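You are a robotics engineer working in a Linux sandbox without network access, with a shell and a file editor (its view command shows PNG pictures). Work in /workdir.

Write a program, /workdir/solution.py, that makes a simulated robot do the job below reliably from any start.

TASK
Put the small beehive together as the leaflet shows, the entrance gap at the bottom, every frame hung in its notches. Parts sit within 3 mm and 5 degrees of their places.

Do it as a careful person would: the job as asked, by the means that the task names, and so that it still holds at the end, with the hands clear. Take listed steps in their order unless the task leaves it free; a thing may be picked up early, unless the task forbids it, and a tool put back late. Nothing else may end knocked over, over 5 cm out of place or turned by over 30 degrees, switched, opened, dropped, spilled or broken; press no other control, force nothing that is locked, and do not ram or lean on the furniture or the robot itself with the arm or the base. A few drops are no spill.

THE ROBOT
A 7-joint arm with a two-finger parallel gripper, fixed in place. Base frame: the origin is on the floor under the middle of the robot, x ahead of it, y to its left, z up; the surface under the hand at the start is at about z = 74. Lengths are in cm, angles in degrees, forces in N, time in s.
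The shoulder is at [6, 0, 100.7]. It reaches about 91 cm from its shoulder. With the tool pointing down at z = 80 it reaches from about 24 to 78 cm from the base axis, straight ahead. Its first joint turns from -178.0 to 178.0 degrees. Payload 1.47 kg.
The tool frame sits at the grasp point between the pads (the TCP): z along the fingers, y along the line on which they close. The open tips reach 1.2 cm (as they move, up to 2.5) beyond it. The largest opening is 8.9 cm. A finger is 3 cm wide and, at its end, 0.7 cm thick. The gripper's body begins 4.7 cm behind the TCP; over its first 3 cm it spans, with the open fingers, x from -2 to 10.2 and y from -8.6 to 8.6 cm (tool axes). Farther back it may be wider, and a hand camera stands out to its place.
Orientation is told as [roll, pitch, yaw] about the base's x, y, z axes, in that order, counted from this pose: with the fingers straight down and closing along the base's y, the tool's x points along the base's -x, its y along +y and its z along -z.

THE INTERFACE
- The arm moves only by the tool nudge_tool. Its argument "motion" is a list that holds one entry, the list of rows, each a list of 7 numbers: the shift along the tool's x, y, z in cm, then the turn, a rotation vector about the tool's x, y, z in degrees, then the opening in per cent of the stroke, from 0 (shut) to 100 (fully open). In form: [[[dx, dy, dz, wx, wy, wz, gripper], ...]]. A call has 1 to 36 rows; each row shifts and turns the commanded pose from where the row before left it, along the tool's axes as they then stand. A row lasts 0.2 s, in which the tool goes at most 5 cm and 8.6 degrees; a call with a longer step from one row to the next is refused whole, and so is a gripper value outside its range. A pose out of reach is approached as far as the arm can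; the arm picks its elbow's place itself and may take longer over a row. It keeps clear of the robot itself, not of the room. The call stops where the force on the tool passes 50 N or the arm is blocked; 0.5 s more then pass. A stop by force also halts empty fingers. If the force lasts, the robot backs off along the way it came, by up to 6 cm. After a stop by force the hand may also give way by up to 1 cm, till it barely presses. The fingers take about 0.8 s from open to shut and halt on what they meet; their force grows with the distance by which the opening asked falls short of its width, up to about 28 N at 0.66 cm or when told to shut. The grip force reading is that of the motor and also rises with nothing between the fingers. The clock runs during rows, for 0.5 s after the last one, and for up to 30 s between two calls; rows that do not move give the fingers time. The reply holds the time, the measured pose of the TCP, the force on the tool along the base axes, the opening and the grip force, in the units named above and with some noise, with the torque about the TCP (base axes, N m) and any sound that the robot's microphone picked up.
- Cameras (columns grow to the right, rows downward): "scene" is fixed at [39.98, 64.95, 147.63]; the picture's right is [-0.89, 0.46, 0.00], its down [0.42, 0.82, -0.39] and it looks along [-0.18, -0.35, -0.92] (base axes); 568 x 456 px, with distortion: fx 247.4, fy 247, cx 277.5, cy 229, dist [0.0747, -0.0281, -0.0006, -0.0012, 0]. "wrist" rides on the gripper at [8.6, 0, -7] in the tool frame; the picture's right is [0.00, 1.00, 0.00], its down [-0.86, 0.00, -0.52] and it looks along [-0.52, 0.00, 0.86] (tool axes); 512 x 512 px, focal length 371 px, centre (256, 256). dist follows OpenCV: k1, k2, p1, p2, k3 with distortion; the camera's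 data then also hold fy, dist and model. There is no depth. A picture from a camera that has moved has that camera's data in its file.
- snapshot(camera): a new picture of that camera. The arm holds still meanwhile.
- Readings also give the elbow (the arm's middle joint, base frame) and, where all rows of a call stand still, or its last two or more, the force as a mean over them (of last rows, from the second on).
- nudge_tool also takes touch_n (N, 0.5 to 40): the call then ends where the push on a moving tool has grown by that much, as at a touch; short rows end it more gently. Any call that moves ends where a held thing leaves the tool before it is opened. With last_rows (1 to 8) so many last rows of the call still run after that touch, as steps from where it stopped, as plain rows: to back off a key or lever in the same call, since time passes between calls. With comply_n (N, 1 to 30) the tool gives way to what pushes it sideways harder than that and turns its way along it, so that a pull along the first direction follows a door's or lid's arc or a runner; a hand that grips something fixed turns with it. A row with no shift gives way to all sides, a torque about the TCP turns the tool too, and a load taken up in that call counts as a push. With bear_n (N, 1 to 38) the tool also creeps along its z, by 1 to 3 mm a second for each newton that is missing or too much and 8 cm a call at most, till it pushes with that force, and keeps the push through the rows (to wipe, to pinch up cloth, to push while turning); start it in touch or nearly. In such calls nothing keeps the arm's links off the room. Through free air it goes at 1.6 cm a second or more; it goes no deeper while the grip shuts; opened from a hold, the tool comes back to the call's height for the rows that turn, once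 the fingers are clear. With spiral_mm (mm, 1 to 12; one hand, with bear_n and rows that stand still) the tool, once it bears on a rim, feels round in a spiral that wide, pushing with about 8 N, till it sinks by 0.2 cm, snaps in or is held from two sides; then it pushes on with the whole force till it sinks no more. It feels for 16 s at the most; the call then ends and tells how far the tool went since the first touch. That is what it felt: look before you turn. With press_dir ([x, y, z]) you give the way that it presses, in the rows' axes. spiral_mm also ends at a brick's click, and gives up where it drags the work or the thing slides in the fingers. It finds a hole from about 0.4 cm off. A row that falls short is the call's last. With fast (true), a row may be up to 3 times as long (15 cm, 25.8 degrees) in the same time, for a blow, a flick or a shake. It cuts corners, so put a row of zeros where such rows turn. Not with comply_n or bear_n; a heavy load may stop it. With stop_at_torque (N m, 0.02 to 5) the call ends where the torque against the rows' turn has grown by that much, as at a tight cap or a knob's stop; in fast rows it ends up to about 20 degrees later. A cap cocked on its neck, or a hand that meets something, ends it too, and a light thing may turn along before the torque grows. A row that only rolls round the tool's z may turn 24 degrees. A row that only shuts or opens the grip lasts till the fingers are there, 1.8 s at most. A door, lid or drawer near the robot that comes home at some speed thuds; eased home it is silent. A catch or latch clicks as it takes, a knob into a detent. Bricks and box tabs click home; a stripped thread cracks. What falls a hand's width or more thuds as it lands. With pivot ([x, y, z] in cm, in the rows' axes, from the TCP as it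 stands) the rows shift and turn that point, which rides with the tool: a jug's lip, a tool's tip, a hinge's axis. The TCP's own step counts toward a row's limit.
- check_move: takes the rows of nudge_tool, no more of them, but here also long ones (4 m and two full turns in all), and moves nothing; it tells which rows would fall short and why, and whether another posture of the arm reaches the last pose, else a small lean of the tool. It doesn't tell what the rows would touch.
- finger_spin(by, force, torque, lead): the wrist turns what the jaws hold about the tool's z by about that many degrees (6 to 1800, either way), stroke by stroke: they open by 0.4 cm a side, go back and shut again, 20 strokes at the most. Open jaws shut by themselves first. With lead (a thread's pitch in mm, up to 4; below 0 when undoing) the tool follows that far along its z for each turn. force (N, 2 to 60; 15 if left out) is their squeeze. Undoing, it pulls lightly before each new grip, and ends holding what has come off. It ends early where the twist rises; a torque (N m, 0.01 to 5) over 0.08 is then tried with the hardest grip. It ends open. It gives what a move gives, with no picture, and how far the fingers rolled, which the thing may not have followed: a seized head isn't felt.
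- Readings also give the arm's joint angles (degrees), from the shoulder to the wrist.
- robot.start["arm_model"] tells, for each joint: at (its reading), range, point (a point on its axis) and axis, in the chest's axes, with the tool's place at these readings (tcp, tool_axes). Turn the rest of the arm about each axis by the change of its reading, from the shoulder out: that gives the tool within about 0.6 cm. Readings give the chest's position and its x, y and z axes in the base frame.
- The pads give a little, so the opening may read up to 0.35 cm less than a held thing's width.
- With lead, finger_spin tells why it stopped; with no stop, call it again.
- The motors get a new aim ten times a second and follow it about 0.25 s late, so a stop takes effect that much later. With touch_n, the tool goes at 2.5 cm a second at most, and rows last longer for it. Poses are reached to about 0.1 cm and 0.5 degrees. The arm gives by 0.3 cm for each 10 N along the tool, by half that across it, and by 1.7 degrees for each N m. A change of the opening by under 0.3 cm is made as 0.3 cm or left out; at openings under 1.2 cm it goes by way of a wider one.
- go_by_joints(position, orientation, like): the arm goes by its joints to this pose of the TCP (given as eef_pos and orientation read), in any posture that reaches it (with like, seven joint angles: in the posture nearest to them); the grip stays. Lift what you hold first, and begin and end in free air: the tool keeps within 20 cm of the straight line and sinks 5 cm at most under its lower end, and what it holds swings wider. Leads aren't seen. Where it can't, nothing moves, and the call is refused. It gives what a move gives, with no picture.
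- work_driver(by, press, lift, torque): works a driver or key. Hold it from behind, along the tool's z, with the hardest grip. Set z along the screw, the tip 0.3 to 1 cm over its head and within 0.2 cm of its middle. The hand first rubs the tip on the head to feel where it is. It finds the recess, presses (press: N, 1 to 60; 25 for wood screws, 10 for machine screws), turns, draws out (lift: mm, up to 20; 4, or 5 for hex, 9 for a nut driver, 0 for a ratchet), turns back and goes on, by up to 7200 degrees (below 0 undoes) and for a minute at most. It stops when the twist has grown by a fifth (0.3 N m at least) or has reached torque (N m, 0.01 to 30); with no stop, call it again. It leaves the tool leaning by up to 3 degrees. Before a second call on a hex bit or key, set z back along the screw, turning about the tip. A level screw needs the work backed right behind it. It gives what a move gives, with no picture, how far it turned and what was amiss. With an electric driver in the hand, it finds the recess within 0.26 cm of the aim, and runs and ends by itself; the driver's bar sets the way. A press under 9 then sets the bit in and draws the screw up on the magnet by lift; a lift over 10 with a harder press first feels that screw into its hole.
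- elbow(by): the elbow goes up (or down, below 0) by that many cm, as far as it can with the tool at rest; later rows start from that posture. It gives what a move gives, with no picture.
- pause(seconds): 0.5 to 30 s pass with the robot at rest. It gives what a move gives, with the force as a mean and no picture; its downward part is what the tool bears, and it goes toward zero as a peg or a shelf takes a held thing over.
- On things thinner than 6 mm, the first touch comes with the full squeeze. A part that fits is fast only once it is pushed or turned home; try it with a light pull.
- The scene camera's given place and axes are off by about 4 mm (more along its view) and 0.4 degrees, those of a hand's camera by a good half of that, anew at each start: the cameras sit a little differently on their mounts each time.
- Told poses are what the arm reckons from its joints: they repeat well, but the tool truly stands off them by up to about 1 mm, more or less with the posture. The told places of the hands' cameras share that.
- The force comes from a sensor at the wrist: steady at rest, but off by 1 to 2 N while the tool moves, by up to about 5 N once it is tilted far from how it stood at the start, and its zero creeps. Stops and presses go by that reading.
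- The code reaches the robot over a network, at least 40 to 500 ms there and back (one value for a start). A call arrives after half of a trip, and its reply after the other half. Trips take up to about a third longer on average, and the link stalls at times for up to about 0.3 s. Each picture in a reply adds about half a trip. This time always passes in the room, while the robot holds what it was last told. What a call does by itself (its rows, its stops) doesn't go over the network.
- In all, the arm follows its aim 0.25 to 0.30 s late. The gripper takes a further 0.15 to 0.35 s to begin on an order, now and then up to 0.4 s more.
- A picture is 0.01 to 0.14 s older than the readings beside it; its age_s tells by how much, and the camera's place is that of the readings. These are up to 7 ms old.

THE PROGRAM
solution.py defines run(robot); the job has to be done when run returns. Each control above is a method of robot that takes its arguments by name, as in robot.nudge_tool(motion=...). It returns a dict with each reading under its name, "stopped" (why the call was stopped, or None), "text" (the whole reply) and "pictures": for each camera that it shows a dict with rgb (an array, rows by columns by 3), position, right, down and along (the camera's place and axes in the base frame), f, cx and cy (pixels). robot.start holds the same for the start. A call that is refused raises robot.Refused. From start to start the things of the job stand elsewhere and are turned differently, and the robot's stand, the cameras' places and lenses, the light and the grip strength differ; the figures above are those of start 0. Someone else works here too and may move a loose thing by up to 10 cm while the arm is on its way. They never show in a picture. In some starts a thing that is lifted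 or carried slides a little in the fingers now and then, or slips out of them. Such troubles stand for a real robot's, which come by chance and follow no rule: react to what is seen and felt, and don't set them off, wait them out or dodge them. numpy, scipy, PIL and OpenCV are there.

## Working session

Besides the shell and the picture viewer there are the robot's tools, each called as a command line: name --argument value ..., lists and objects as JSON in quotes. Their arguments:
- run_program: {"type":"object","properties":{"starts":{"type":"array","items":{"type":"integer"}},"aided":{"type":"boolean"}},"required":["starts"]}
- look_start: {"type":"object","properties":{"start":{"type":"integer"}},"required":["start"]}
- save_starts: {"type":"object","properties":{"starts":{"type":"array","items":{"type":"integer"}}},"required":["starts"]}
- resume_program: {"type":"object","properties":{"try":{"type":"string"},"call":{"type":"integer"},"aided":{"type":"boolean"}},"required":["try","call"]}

Start 0 reads:
time: 0.0
eef_pos: [38.46, 36.46, 98.28]
orientation: [0.0, 0.1, -0.2]
ft_force: [0.0, 0.0, 0.0]
torque: [0.0, 0.0, 0.0]
width: 8.89
grasp_force: 0.0
joint angles: [47.7, 3.0, 0.6, 110.9, 0.0, 66.2, -131.5]
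elbow: [10.49, 4.99, 129.71]
chest position: [0.01, -0.01, 100.71]
chest axes: [[1.0, 0.0, 0.0], [0.0, 1.0, 0.0], [0.0, 0.0, 1.0]]
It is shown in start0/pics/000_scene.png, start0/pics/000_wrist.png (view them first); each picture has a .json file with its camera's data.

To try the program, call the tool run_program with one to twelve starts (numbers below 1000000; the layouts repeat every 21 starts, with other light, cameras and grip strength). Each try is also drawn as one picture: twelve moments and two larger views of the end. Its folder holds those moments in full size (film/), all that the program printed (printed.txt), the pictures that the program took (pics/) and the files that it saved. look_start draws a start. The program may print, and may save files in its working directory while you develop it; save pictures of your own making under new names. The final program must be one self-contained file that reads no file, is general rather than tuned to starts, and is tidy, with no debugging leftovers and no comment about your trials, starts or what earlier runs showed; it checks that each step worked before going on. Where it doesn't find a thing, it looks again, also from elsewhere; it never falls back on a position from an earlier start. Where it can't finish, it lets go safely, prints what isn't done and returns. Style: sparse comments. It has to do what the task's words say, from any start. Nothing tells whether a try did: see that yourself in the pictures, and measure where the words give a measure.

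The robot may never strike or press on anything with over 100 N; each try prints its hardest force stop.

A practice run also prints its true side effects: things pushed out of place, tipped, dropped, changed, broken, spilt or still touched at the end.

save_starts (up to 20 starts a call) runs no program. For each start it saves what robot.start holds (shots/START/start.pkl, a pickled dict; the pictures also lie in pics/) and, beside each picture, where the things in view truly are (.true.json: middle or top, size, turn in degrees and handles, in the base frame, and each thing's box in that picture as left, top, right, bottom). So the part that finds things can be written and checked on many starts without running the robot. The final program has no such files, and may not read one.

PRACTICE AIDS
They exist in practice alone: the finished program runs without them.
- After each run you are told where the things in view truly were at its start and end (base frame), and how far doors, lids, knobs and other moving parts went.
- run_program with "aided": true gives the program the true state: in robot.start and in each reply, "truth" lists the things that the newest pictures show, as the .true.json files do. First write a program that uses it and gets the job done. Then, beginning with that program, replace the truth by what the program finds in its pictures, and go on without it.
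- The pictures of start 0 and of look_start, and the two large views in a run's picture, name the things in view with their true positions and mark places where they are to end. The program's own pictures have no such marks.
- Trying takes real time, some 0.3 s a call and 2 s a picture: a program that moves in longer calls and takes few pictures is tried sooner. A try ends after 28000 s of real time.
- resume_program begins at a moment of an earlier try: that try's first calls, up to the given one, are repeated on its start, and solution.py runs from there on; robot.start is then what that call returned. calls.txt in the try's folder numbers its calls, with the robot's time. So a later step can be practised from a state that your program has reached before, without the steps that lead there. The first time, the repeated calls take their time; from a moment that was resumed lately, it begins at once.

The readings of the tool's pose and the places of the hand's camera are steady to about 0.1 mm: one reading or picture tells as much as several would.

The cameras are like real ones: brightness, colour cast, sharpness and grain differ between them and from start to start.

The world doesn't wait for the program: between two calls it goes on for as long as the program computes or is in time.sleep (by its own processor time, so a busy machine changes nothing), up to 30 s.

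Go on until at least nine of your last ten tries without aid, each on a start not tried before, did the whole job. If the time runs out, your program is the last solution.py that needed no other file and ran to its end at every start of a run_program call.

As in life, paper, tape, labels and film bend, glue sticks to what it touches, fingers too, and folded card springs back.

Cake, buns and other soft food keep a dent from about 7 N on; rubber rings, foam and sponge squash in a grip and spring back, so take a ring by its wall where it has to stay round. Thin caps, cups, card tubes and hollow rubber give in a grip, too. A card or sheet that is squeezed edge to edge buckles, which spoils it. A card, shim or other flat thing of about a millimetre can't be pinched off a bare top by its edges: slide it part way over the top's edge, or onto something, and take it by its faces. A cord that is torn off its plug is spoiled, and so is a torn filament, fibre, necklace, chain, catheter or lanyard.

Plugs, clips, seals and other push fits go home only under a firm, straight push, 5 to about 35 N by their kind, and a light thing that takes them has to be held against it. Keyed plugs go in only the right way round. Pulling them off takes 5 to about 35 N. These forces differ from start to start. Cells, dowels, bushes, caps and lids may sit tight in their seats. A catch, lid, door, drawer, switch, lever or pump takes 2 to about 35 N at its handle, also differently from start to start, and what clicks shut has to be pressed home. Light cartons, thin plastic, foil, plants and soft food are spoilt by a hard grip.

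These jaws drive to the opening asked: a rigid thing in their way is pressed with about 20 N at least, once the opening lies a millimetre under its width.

```bash
cd /workdir && ls -laR . | head -50 && cat start0/pics/*.json
```

```text
.:
total 16
drwxr-xr-x  4 agent agent 4096 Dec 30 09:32 .
drwxr-xr-x 22 root  root  4096 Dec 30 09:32 ..
drwxr-xr-x  2 agent agent 4096 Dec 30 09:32 pics
drwxr-xr-x  3 agent agent 4096 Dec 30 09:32 start0

./pics:
total 8
drwxr-xr-x 2 agent agent 4096 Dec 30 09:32 .
drwxr-xr-x 4 agent agent 4096 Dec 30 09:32 ..

./start0:
total 12
drwxr-xr-x 3 agent agent 4096 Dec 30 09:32 .
drwxr-xr-x 4 agent agent 4096 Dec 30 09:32 ..
drwxr-xr-x 2 agent agent 4096 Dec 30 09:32 pics

./start0/pics:
total 820
drwxr-xr-x 2 agent agent   4096 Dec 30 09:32 .
drwxr-xr-x 3 agent agent   4096 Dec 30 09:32 ..
-rw-r--r-- 1 agent agent    275 Jan  1  1970 000_scene.json
-rw-r--r-- 1 agent agent 407380 Jan  1  1970 000_scene.png
-rw-r--r-- 1 agent agent    193 Jan  1  1970 000_wrist.json
-rw-r--r-- 1 agent agent 411508 Jan  1  1970 000_wrist.png
{"position": [39.98, 64.95, 147.63], "right": [-0.8888, 0.4582, 0.0], "down": [0.421, 0.8167, -0.3946], "along": [-0.1808, -0.3508, -0.9188], "f": 247.4, "cx": 277.5, "cy": 229.0, "fy": 247.0, "dist": [0.0747, -0.0281, -0.0006, -0.0012, 0], "model": "radial", "age_s": 0.101}{"position": [29.88, 36.48, 105.33], "right": [0.0017, 1.0, 0.0013], "down": [0.8563, -0.0021, 0.5164], "along": [0.5164, 0.0003, -0.8564], "f": 370.6, "cx": 256.0, "cy": 256.0, "age_s": 0.028}
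```

View /workdir/start0/pics/000_scene.png

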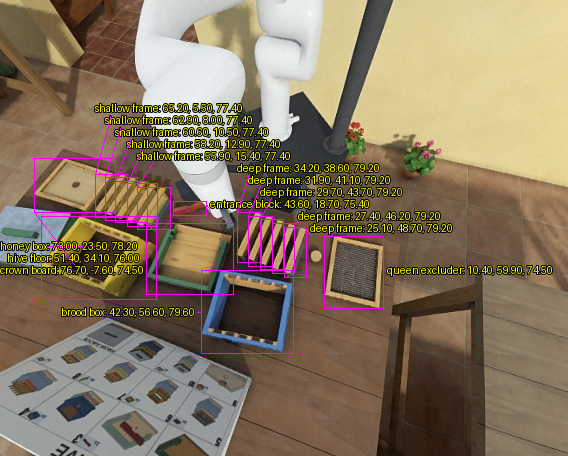

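View /workdir/start0/pics/000_wrist.png

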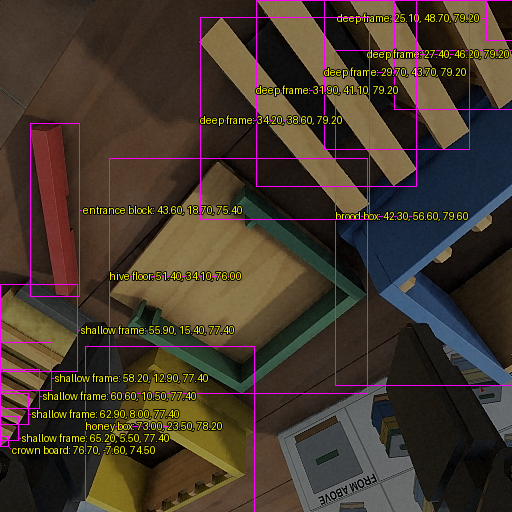

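save_starts --starts '[0,1,2,3,4,5,6,7,8,9,10,11,12,13,14,15,16,17,18,19]'

```text
shots/0: start.pkl, pics/000_scene.true.json, pics/000_wrist.true.json
shots/1: start.pkl, pics/000_scene.true.json, pics/000_wrist.true.json
shots/2: start.pkl, pics/000_scene.true.json, pics/000_wrist.true.json
shots/3: start.pkl, pics/000_scene.true.json, pics/000_wrist.true.json
shots/4: start.pkl, pics/000_scene.true.json, pics/000_wrist.true.json
shots/5: start.pkl, pics/000_scene.true.json, pics/000_wrist.true.json
shots/6: start.pkl, pics/000_scene.true.json, pics/000_wrist.true.json
shots/7: start.pkl, pics/000_scene.true.json, pics/000_wrist.true.json
shots/8: start.pkl, pics/000_scene.true.json, pics/000_wrist.true.json
shots/9: start.pkl, pics/000_scene.true.json, pics/000_wrist.true.json
shots/10: start.pkl, pics/000_scene.true.json, pics/000_wrist.true.json
shots/11: start.pkl, pics/000_scene.true.json, pics/000_wrist.true.json
shots/12: start.pkl, pics/000_scene.true.json, pics/000_wrist.true.json
shots/13: start.pkl, pics/000_scene.true.json, pics/000_wrist.true.json
shots/14: start.pkl, pics/000_scene.true.json, pics/000_wrist.true.json
shots/15: start.pkl, pics/000_scene.true.json, pics/000_wrist.true.json
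shots/16: start.pkl, pics/000_scene.true.json, pics/000_wrist.true.json
shots/17: start.pkl, pics/000_scene.true.json, pics/000_wrist.true.json
shots/18: start.pkl, pics/000_scene.true.json, pics/000_wrist.true.json
shots/19: start.pkl, pics/000_scene.true.json, pics/000_wrist.true.json
```

look_start --start 1

```text
time: 0.0
eef_pos: [9.56, 46.53, 107.77]
orientation: [0.1, 0.0, -0.1]
ft_force: [0.0, 0.0, 0.0]
torque: [0.0, 0.0, 0.0]
width: 8.87
grasp_force: 0.0
joint angles: [83.1, -2.5, 2.4, 101.5, 0.1, 80.8, -94.4]
elbow: [6.3, 4.0, 130.19]
chest position: [0.02, 0.0, 100.7]
chest axes: [[1.0, -0.0002, 0.0], [0.0002, 1.0, 0.0], [0.0, 0.0, 1.0]]
pictures: runs/002_start1/pics/000_scene.png, runs/002_start1/pics/000_wrist.png
```

```bash
cd /workdir && ls -R shots/0 runs; cat shots/0/pics/000_scene.true.json; echo; python3 -c "
import pickle
d=pickle.load(open('shots/0/start.pkl','rb'))
for k,v in d.items():
    if k!='pictures': print(k, v)
for k,v in d['pictures'].items():
    print(k,{a:(b if a!='rgb' else b.shape) for a,b in v.items()})
"; nproc; free -g; python3 --version; pip list 2>/dev/null
```

```text
runs:
002_start1

runs/002_start1:
pics

runs/002_start1/pics:
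000_scene.json
000_scene.png
000_wrist.json
000_wrist.png

shots/0:
pics
start.pkl

shots/0/pics:
000_scene.json
000_scene.png
000_scene.true.json
000_wrist.json
000_wrist.png
000_wrist.true.json
{"time_s": 0.0, "things": [{"name": "hive floor", "centre": [51.4, 34.1, 76.0], "size": [18.4, 18.0, 4.0], "yaw": -41.0, "tilt": 0, "foot_top_z": [74.0, 78.0], "box": [146, 223, 233, 294]}, {"name": "entrance block", "centre": [43.6, 18.7, 75.4], "size": [15.8, 1.2, 2.7], "yaw": -8.0, "tilt": 0, "foot_top_z": [74.0, 76.7], "box": [173, 201, 206, 215]}, {"name": "brood box", "centre": [42.3, 56.6, 79.6], "size": [19.7, 16.3, 11.2], "yaw": -38.0, "tilt": 0, "foot_top_z": [74.0, 85.2], "box": [201, 270, 293, 353]}, {"name": "deep frame", "centre": [25.1, 48.7, 79.2], "size": [1.6, 13.5, 9.2], "yaw": -48.0, "tilt": 0, "foot_top_z": [74.6, 83.8], "box": [284, 227, 306, 277]}, {"name": "deep frame", "centre": [27.4, 46.2, 79.2], "size": [1.6, 13.5, 9.2], "yaw": -48.0, "tilt": 0, "foot_top_z": [74.6, 83.8], "box": [272, 223, 294, 273]}, {"name": "deep frame", "centre": [29.7, 43.7, 79.2], "size": [1.6, 13.5, 9.2], "yaw": -48.0, "tilt": 0, "foot_top_z": [74.6, 83.8], "box": [260, 219, 283, 269]}, {"name": "deep frame", "centre": [31.9, 41.1, 79.2], "size": [1.6, 13.5, 9.2], "yaw": -48.0, "tilt": 0, "foot_top_z": [74.6, 83.8], "box": [248, 216, 272, 266]}, {"name": "deep frame", "centre": [34.2, 38.6, 79.2], "size": [1.6, 13.5, 9.2], "yaw": -48.0, "tilt": 0, "foot_top_z": [74.6, 83.8], "box": [237, 212, 261, 262]}, {"name": "queen excluder", "centre": [10.4, 59.9, 74.5], "size": [18.4, 15.0, 1.1], "yaw": 49.0, "tilt": 0, "foot_top_z": [74.0, 75.1], "box": [324, 236, 383, 308]}, {"name": "honey box", "centre": [73.0, 23.5, 78.2], "size": [19.7, 16.3, 8.5], "yaw": -48.0, "tilt": 0, "foot_top_z":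 [74.0, 82.5], "box": [41, 216, 156, 299]}, {"name": "shallow frame", "centre": [55.9, 15.4, 77.4], "size": [1.6, 13.5, 5.7], "yaw": -46.0, "tilt": 0, "foot_top_z": [74.6, 80.3], "box": [137, 187, 170, 229]}, {"name": "shallow frame", "centre": [58.2, 12.9, 77.4], "size": [1.6, 13.5, 5.7], "yaw": -46.0, "tilt": 0, "foot_top_z": [74.6, 80.3], "box": [127, 183, 157, 226]}, {"name": "shallow frame", "centre": [60.6, 10.5, 77.4], "size": [1.6, 13.5, 5.7], "yaw": -46.0, "tilt": 0, "foot_top_z": [74.6, 80.3], "box": [115, 181, 147, 222]}, {"name": "shallow frame", "centre": [62.9, 8.0, 77.4], "size": [1.6, 13.5, 5.7], "yaw": -46.0, "tilt": 0, "foot_top_z": [74.6, 80.3], "box": [105, 177, 137, 220]}, {"name": "shallow frame", "centre": [65.2, 5.5, 77.4], "size": [1.6, 13.5, 5.7], "yaw": -46.0, "tilt": 0, "foot_top_z": [74.6, 80.3], "box": [95, 174, 127, 217]}, {"name": "crown board", "centre": [76.7, -7.6, 74.5], "size": [18.4, 15.0, 1.1], "yaw": 134.0, "tilt": 0, "foot_top_z": [74.0, 75.1], "box": [34, 158, 115, 212]}]}
stopped None
text time: 0.0
eef_pos: [38.46, 36.46, 98.28]
orientation: [0.0, 0.1, -0.2]
ft_force: [0.0, 0.0, 0.0]
torque: [0.0, 0.0, 0.0]
width: 8.89
grasp_force: 0.0
joint angles: [47.7, 3.0, 0.6, 110.9, 0.0, 66.2, -131.5]
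elbow: [10.49, 4.99, 129.71]
chest position: [0.01, -0.01, 100.71]
chest axes: [[1.0, 0.0, 0.0], [0.0, 1.0, 0.0], [0.0, 0.0, 1.0]]
time 0.0
eef_pos [38.46, 36.46, 98.28]
orientation [0.0, 0.1, -0.2]
ft_force [0.0, 0.0, 0.0]
torque [0.0, 0.0, 0.0]
width 8.89
grasp_force 0.0
joint angles [47.7, 3.0, 0.6, 110.9, 0.0, 66.2, -131.5]
elbow [10.49, 4.99, 129.71]
chest position [0.01, -0.01, 100.71]
chest axes [[1.0, 0.0, 0.0], [0.0, 1.0, 0.0], [0.0, 0.0, 1.0]]
arm_model {'at': [47.73, 2.95, 0.57, 110.88, 0.05, 66.18, -131.54], 'range': [[-175.0, 175.0], [-116.0, 118.0], [-175.0, 175.0], [-3.0, 181.0], [-175.0, 175.0], [-95.0, 178.0], [-175.0, 175.0]], 'point': [[6.0, 0.0, 0.0], [6.0, 0.0, 0.0], [7.01, 1.12, 29.26], [10.5, 5.03, 28.99], [33.42, 30.76, 22.24], [33.42, 30.76, 22.24], [38.47, 36.44, 12.54]], 'axis': [[0.0, 0.0, 1.0], [-0.74, 0.6726, 0.0], [0.0346, 0.0381, 0.9987], [-0.7467, 0.6652, 0.0005], [0.6083, 0.6831, -0.404], [-0.7464, 0.6655, 0.0013], [-0.001, 0.0007, -1.0]], 'slides': [False, False, False, False, False, False, False], 'tcp': [38.46, 36.46, -2.44], 'tool_axes': [[-1.0, 0.0032, 0.001], [0.0032, 1.0, 0.0007], [-0.001, 0.0007, -1.0]]}
scene {'position': array([ 39.98,  64.95, 147.63]), 'right': array([-0.8888,  0.4582,  0.    ]), 'down': array([ 0.421 ,  0.8167, -0.3946]), 'along': array([-0.1808, -0.3508, -0.9188]), 'f': 247.4, 'cx': 277.5, 'cy': 229.0, 'fy': 247.0, 'dist': array([ 0.0747, -0.0281, -0.0006, -0.0012,  0.    ]), 'model': 'radial', 'age_s': 0.101, 'rgb': (456, 568, 3)}
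wrist {'position': array([ 29.88,  36.48, 105.33]), 'right': array([0.0017, 1.    , 0.0013]), 'down': array([ 0.8563, -0.0021,  0.5164]), 'along': array([ 5.164e-01,  3.000e-04, -8.564e-01]), 'f': 370.6, 'cx': 256.0, 'cy': 256.0, 'age_s': 0.028, 'rgb': (512, 512, 3)}
2
               total        used        free      shared  buff/cache   available
Mem:               3           0           3           0           0           3
Swap:              0           0           0
Python 3.13.15
```

View /workdir/runs/002_start1/pics/000_scene.png

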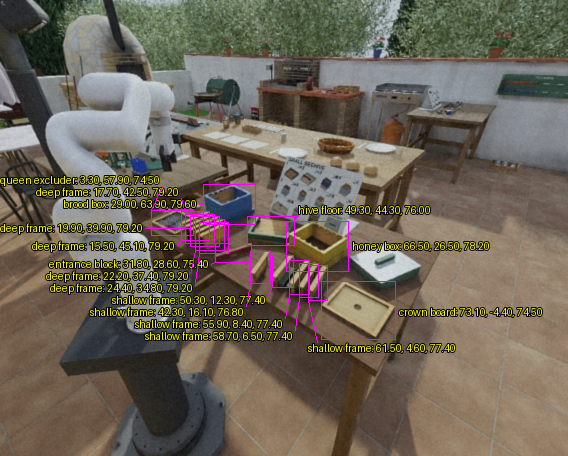

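View /workdir/runs/002_start1/pics/000_wrist.png

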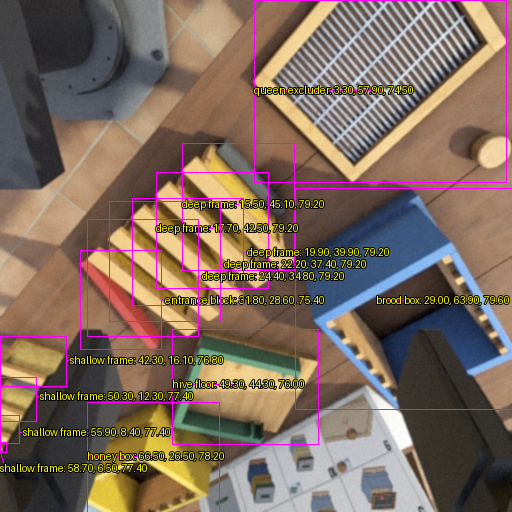

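```bash
cd /workdir && mkdir -p v && cat > sheet.py <<'E'
import pickle, numpy as np, cv2, sys
from PIL import Image
def load(s): return pickle.load(open(f'shots/{s}/start.pkl','rb'))
for g in range(5):
    rows=[]
    ims=[]
    for s in range(g*4,g*4+4):
        d=load(s)
        a=d['pictures']['scene']['rgb']; b=d['pictures']['wrist']['rgb']
        c=np.zeros((520,1090,3),np.uint8)
        c[:a.shape[0],:a.shape[1]]=a[:520,:570]; c[:512,575:575+512]=b[:512,:512]
        cv2.putText(c,str(s),(5,505),0,1,(255,255,0),2)
        ims.append(c)
    Image.fromarray(np.vstack([np.hstack(ims[:2]),np.hstack(ims[2:])])).save(f'v/sheet{g}.png')
E
python3 sheet.py; python3 -c "
import json,pickle
for s in range(20):
    d=pickle.load(open(f'shots/{s}/start.pkl','rb'))
    p=d['pictures']
    print('==',s,d['eef_pos'],d['orientation'],p['scene']['position'],p['scene']['rgb'].shape,p['scene']['f'],p['wrist']['f'],p['wrist']['rgb'].shape, p['wrist'].get('dist'), d['chest position'])
    T={}
    for c in ('scene','wrist'):
        for t in json.load(open(f'shots/{s}/pics/000_{c}.true.json'))['things']:
            T[(t['name'],tuple(t['centre']))]=t
    if s<6:
      for t in T.values(): print('  ',t['name'],t['centre'],t['size'],t['yaw'],t['tilt'],t['foot_top_z'],[ (k,t[k]) for k in t if k not in ('name','centre','size','yaw','tilt','foot_top_z','box')])
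"
```

```text
== 0 [38.46, 36.46, 98.28] [0.0, 0.1, -0.2] [ 39.98  64.95 147.63] (456, 568, 3) 247.4 370.6 (512, 512, 3) None [0.01, -0.01, 100.71]
   hive floor [51.4, 34.1, 76.0] [18.4, 18.0, 4.0] -41.0 0 [74.0, 78.0] []
   entrance block [43.6, 18.7, 75.4] [15.8, 1.2, 2.7] -8.0 0 [74.0, 76.7] []
   brood box [42.3, 56.6, 79.6] [19.7, 16.3, 11.2] -38.0 0 [74.0, 85.2] []
   deep frame [25.1, 48.7, 79.2] [1.6, 13.5, 9.2] -48.0 0 [74.6, 83.8] []
   deep frame [27.4, 46.2, 79.2] [1.6, 13.5, 9.2] -48.0 0 [74.6, 83.8] []
   deep frame [29.7, 43.7, 79.2] [1.6, 13.5, 9.2] -48.0 0 [74.6, 83.8] []
   deep frame [31.9, 41.1, 79.2] [1.6, 13.5, 9.2] -48.0 0 [74.6, 83.8] []
   deep frame [34.2, 38.6, 79.2] [1.6, 13.5, 9.2] -48.0 0 [74.6, 83.8] []
   queen excluder [10.4, 59.9, 74.5] [18.4, 15.0, 1.1] 49.0 0 [74.0, 75.1] []
   honey box [73.0, 23.5, 78.2] [19.7, 16.3, 8.5] -48.0 0 [74.0, 82.5] []
   shallow frame [55.9, 15.4, 77.4] [1.6, 13.5, 5.7] -46.0 0 [74.6, 80.3] []
   shallow frame [58.2, 12.9, 77.4] [1.6, 13.5, 5.7] -46.0 0 [74.6, 80.3] []
   shallow frame [60.6, 10.5, 77.4] [1.6, 13.5, 5.7] -46.0 0 [74.6, 80.3] []
   shallow frame [62.9, 8.0, 77.4] [1.6, 13.5, 5.7] -46.0 0 [74.6, 80.3] []
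   shallow frame [65.2, 5.5, 77.4] [1.6, 13.5, 5.7] -46.0 0 [74.6, 80.3] []
   crown board [76.7, -7.6, 74.5] [18.4, 15.0, 1.1] 134.0 0 [74.0, 75.1] []
== 1 [9.56, 46.53, 107.77] [0.1, 0.0, -0.1] [ 40.01 -64.9  146.7 ] (456, 568, 3) 277.6 370.6 (512, 512, 3) None [0.02, 0.0, 100.7]
   hive floor [49.3, 44.3, 76.0] [18.4, 18.0, 4.0] 161.0 0 [74.0, 78.0] []
   entrance block [31.8, 28.6, 75.4] [15.8, 1.2, 2.7] 24.0 0 [74.0, 76.7] []
   brood box [29.0, 63.9, 79.6] [19.7, 16.3, 11.2] 38.0 0 [74.0, 85.2] []
   deep frame [15.5, 45.1, 79.2] [1.6, 13.5, 9.2] -49.0 0 [74.6, 83.8] []
   deep frame [17.7, 42.5, 79.2] [1.6, 13.5, 9.2] -49.0 0 [74.6, 83.8] []
   deep frame [19.9, 39.9, 79.2] [1.6, 13.5, 9.2] -49.0 0 [74.6, 83.8] []
   deep frame [22.2, 37.4, 79.2] [1.6, 13.5, 9.2] -49.0 0 [74.6, 83.8] []
   deep frame [24.4, 34.8, 79.2] [1.6, 13.5, 9.2] -49.0 0 [74.6, 83.8] []
   queen excluder [3.3, 57.9, 74.5] [18.4, 15.0, 1.1] -43.0 0 [74.0, 75.1] []
   honey box [66.5, 26.5, 78.2] [19.7, 16.3, 8.5] -53.0 0 [74.0, 82.5] []
   shallow frame [50.3, 12.3, 77.4] [1.6, 13.5, 5.7] -35.0 0 [74.6, 80.3] []
   shallow frame [42.3, 16.1, 76.8] [1.6, 13.5, 5.7] -28.0 0 [74.0, 79.7] []
   shallow frame [55.9, 8.4, 77.4] [1.6, 13.5, 5.7] -35.0 0 [74.6, 80.3] []
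   shallow frame [58.7, 6.5, 77.4] [1.6, 13.5, 5.7] -35.0 0 [74.6, 80.3] []
   shallow frame [61.5, 4.6, 77.4] [1.6, 13.5, 5.7] -35.0 0 [74.6, 80.3] []
   crown board [73.1, -4.4, 74.5] [18.4, 15.0, 1.1] 134.0 0 [74.0, 75.1] []
== 2 [34.62, 37.27, 105.03] [0.0, 0.0, 0.1] [ 39.97 -49.96 146.66] (456, 568, 3) 219.1 370.6 (512, 512, 3) None [-0.01, -0.01, 100.71]
   hive floor [53.7, -12.5, 76.0] [18.4, 18.0, 4.0] -7.0 0 [74.0, 78.0] []
   entrance block [32.5, -11.1, 75.4] [15.8, 1.2, 2.7] -120.0 0 [74.0, 76.7] []
   brood box [55.5, 10.9, 79.6] [19.7, 16.3, 11.2] -101.0 0 [74.0, 85.2] []
   deep frame [31.1, 15.0, 79.2] [1.6, 13.5, 9.2] -77.0 0 [74.6, 83.8] []
   deep frame [31.9, 11.7, 79.2] [1.6, 13.5, 9.2] -77.0 0 [74.6, 83.8] []
   deep frame [32.7, 8.4, 79.2] [1.6, 13.5, 9.2] -77.0 0 [74.6, 83.8] []
   deep frame [33.5, 5.1, 79.2] [1.6, 13.5, 9.2] -77.0 0 [74.6, 83.8] []
   deep frame [34.3, 1.8, 79.2] [1.6, 13.5, 9.2] -77.0 0 [74.6, 83.8] []
   queen excluder [34.4, 35.8, 74.5] [18.4, 15.0, 1.1] -170.0 0 [74.0, 75.1] []
   honey box [59.0, -35.2, 78.2] [19.7, 16.3, 8.5] -88.0 0 [74.0, 82.5] []
   shallow frame [33.9, -30.6, 77.4] [1.6, 13.5, 5.7] -95.0 0 [74.6, 80.3] []
   shallow frame [33.7, -34.0, 77.4] [1.6, 13.5, 5.7] -95.0 0 [74.6, 80.3] []
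   shallow frame [33.4, -37.4, 77.4] [1.6, 13.5, 5.7] -95.0 0 [74.6, 80.3] []
   shallow frame [33.1, -40.8, 77.4] [1.6, 13.5, 5.7] -95.0 0 [74.6, 80.3] []
   shallow frame [32.9, -44.2, 77.4] [1.6, 13.5, 5.7] -95.0 0 [74.6, 80.3] []
   crown board [35.1, -59.5, 74.5] [18.4, 15.0, 1.1] -107.0 0 [74.0, 75.1] []
== 3 [41.29, -20.94, 109.25] [0.0, 0.0, 0.0] [  5.07  49.94 146.67] (456, 568, 3) 257.1 370.6 (512, 512, 3) None [0.0, -0.01, 100.69]
   hive floor [46.5, -11.7, 76.0] [18.4, 18.0, 4.0] -93.0 0 [74.0, 78.0] []
   entrance block [32.3, -16.3, 75.4] [15.8, 1.2, 2.7] -103.0 0 [74.0, 76.7] []
   brood box [59.5, 9.5, 79.6] [19.7, 16.3, 11.2] -90.0 0 [74.0, 85.2] []
   deep frame [40.3, 18.8, 79.2] [1.6, 13.5, 9.2] -96.0 0 [74.6, 83.8] []
   deep frame [39.9, 15.4, 79.2] [1.6, 13.5, 9.2] -96.0 0 [74.6, 83.8] []
   deep frame [39.5, 12.1, 79.2] [1.6, 13.5, 9.2] -96.0 0 [74.6, 83.8] []
   deep frame [39.2, 8.7, 79.2] [1.6, 13.5, 9.2] -96.0 0 [74.6, 83.8] []
   deep frame [38.8, 5.3, 79.2] [1.6, 13.5, 9.2] -96.0 0 [74.6, 83.8] []
   queen excluder [42.4, 34.7, 74.5] [18.4, 15.0, 1.1] 61.0 0 [74.0, 75.1] []
   honey box [58.4, -35.9, 78.2] [19.7, 16.3, 8.5] -89.0 0 [74.0, 82.5] []
   shallow frame [41.7, -31.0, 77.4] [1.6, 13.5, 5.7] -109.0 0 [74.6, 80.3] []
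   shallow frame [40.6, -34.2, 77.4] [1.6, 13.5, 5.7] -109.0 0 [74.6, 80.3] []
   shallow frame [39.4, -37.5, 77.4] [1.6, 13.5, 5.7] -109.0 0 [74.6, 80.3] []
   shallow frame [38.3, -40.7, 77.4] [1.6, 13.5, 5.7] -109.0 0 [74.6, 80.3] []
   shallow frame [37.2, -43.9, 77.4] [1.6, 13.5, 5.7] -109.0 0 [74.6, 80.3] []
   crown board [39.6, -61.4, 74.5] [18.4, 15.0, 1.1] -87.0 0 [74.0, 75.1] []
== 4 [36.79, 17.11, 107.37] [0.0, 0.0, 0.0] [ 39.99  49.96 147.62] (456, 568, 3) 220.0 370.6 (512, 512, 3) None [-0.01, 0.01, 100.69]
   hive floor [49.8, 36.5, 76.0] [18.4, 18.0, 4.0] -42.0 0 [74.0, 78.0] []
   entrance block [32.7, 23.5, 75.4] [15.8, 1.2, 2.7] -47.0 0 [74.0, 76.7] []
   brood box [38.4, 58.4, 79.6] [19.7, 16.3, 11.2] -129.0 0 [74.0, 85.2] []
   deep frame [19.6, 50.2, 79.2] [1.6, 13.5, 9.2] -47.0 0 [74.6, 83.8] []
   deep frame [21.9, 47.8, 79.2] [1.6, 13.5, 9.2] -47.0 0 [74.6, 83.8] []
   deep frame [24.3, 45.3, 79.2] [1.6, 13.5, 9.2] -47.0 0 [74.6, 83.8] []
   deep frame [26.6, 42.8, 79.2] [1.6, 13.5, 9.2] -47.0 0 [74.6, 83.8] []
   deep frame [28.9, 40.3, 79.2] [1.6, 13.5, 9.2] -47.0 0 [74.6, 83.8] []
   queen excluder [7.4, 65.5, 74.5] [18.4, 15.0, 1.1] -44.0 0 [74.0, 75.1] []
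   honey box [73.2, 26.8, 78.2] [19.7, 16.3, 8.5] -49.0 0 [74.0, 82.5] []
   shallow frame [53.4, 17.2, 77.4] [1.6, 13.5, 5.7] -36.0 0 [74.6, 80.3] []
   shallow frame [56.1, 15.2, 77.4] [1.6, 13.5, 5.7] -36.0 0 [74.6, 80.3] []
   shallow frame [58.9, 13.2, 77.4] [1.6, 13.5, 5.7] -36.0 0 [74.6, 80.3] []
   shallow frame [61.6, 11.2, 77.4] [1.6, 13.5, 5.7] -36.0 0 [74.6, 80.3] []
   shallow frame [64.4, 9.2, 77.4] [1.6, 13.5, 5.7] -36.0 0 [74.6, 80.3] []
   crown board [72.5, -2.5, 74.5] [18.4, 15.0, 1.1] -45.0 0 [74.0, 75.1] []
== 5 [40.4, 26.89, 108.24] [-0.2, -0.2, 0.2] [ 40.04 -49.94 147.64] (456, 568, 3) 219.1 370.6 (512, 512, 3) None [0.01, -0.02, 100.7]
   hive floor [56.6, -16.4, 76.0] [18.4, 18.0, 4.0] -88.0 0 [74.0, 78.0] []
   entrance block [39.7, -21.9, 75.4] [15.8, 1.2, 2.7] 101.0 0 [74.0, 76.7] []
   brood box [64.8, 7.5, 79.6] [19.7, 16.3, 11.2] -87.0 0 [74.0, 85.2] []
   deep frame [37.0, 12.9, 79.2] [1.6, 13.5, 9.2] -69.0 0 [74.6, 83.8] []
   deep frame [38.2, 9.7, 79.2] [1.6, 13.5, 9.2] -69.0 0 [74.6, 83.8] []
   deep frame [39.4, 6.5, 79.2] [1.6, 13.5, 9.2] -69.0 0 [74.6, 83.8] []
   deep frame [40.7, 3.4, 79.2] [1.6, 13.5, 9.2] -69.0 0 [74.6, 83.8] []
   deep frame [41.9, 0.2, 79.2] [1.6, 13.5, 9.2] -69.0 0 [74.6, 83.8] []
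   queen excluder [37.7, 30.2, 74.5] [18.4, 15.0, 1.1] 80.0 0 [74.0, 75.1] []
   honey box [62.3, -41.8, 78.2] [19.7, 16.3, 8.5] 82.0 0 [74.0, 82.5] []
   shallow frame [40.0, -33.2, 77.4] [1.6, 13.5, 5.7] -92.0 0 [74.6, 80.3] []
   shallow frame [39.9, -36.6, 77.4] [1.6, 13.5, 5.7] -92.0 0 [74.6, 80.3] []
   shallow frame [39.8, -40.0, 77.4] [1.6, 13.5, 5.7] -92.0 0 [74.6, 80.3] []
   shallow frame [39.7, -43.4, 77.4] [1.6, 13.5, 5.7] -92.0 0 [74.6, 80.3] []
   shallow frame [39.6, -46.8, 77.4] [1.6, 13.5, 5.7] -92.0 0 [74.6, 80.3] []
   crown board [40.3, -64.1, 74.5] [18.4, 15.0, 1.1] 80.0 0 [74.0, 75.1] []
== 6 [4.85, 35.97, 107.94] [0.1, -0.2, 0.2] [ 21.98  64.94 147.63] (456, 568, 3) 249.6 370.6 (512, 512, 3) None [0.01, -0.0, 100.71]
== 7 [13.27, 37.74, 101.04] [-0.1, 0.0, -0.1] [ 40.    64.96 147.62] (456, 568, 3) 256.1 370.6 (512, 512, 3) None [-0.01, -0.01, 100.69]
== 8 [46.39, -22.61, 105.12] [0.0, 0.0, 0.0] [  5.06 -49.96 130.67] (456, 568, 3) 226.9 370.6 (512, 512, 3) None [0.0, 0.02, 100.69]
== 9 [19.61, 35.92, 106.42] [0.0, 0.0, 0.0] [ 39.99  49.97 147.62] (456, 568, 3) 289.3 370.6 (512, 512, 3) None [0.0, -0.01, 100.7]
== 10 [36.82, -33.5, 101.91] [0.0, 0.0, 0.0] [ 40.05  49.93 130.69] (456, 568, 3) 226.1 370.6 (512, 512, 3) None [-0.01, 0.0, 100.71]
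== 11 [33.4, 32.46, 101.82] [0.0, 0.2, -0.2] [ 22.01 -49.94 147.63] (456, 568, 3) 219.1 370.6 (512, 512, 3) None [-0.0, 0.02, 100.67]
== 12 [45.45, 8.58, 98.97] [0.0, 0.0, -0.1] [ 40.03 -49.95 146.66] (456, 568, 3) 237.7 370.6 (512, 512, 3) None [0.0, -0.02, 100.69]
== 13 [27.38, 33.65, 106.93] [0.1, -0.1, 0.0] [ 22.04 -49.9  147.69] (456, 568, 3) 235.7 370.6 (512, 512, 3) None [0.01, 0.01, 100.7]
== 14 [46.82, -17.41, 105.73] [0.0, 0.0, 0.0] [ 22.04 -49.96 130.66] (456, 568, 3) 219.1 370.6 (512, 512, 3) None [0.01, 0.01, 100.72]
== 15 [45.47, -27.95, 101.61] [0.0, -0.1, 0.0] [ 22.05  49.93 130.67] (456, 568, 3) 226.8 370.6 (512, 512, 3) None [-0.02, -0.02, 100.71]
== 16 [44.04, 11.74, 100.62] [0.0, 0.0, 0.0] [ 22.02 -49.96 146.65] (456, 568, 3) 218.8 370.6 (512, 512, 3) None [0.01, -0.01, 100.71]
== 17 [9.94, 36.04, 108.45] [0.1, 0.0, 0.0] [ 39.99  49.99 147.62] (456, 568, 3) 219.1 370.6 (512, 512, 3) None [-0.0, 0.0, 100.72]
== 18 [26.48, 35.53, 100.9] [0.0, -0.1, -0.1] [ 22.01 -49.92 146.67] (456, 568, 3) 283.8 370.6 (512, 512, 3) None [0.0, -0.0, 100.7]
== 19 [22.56, 41.89, 100.58] [0.0, 0.0, 0.0] [ 39.97  49.97 131.63] (456, 568, 3) 233.8 370.6 (512, 512, 3) None [0.0, -0.01, 100.68]
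```

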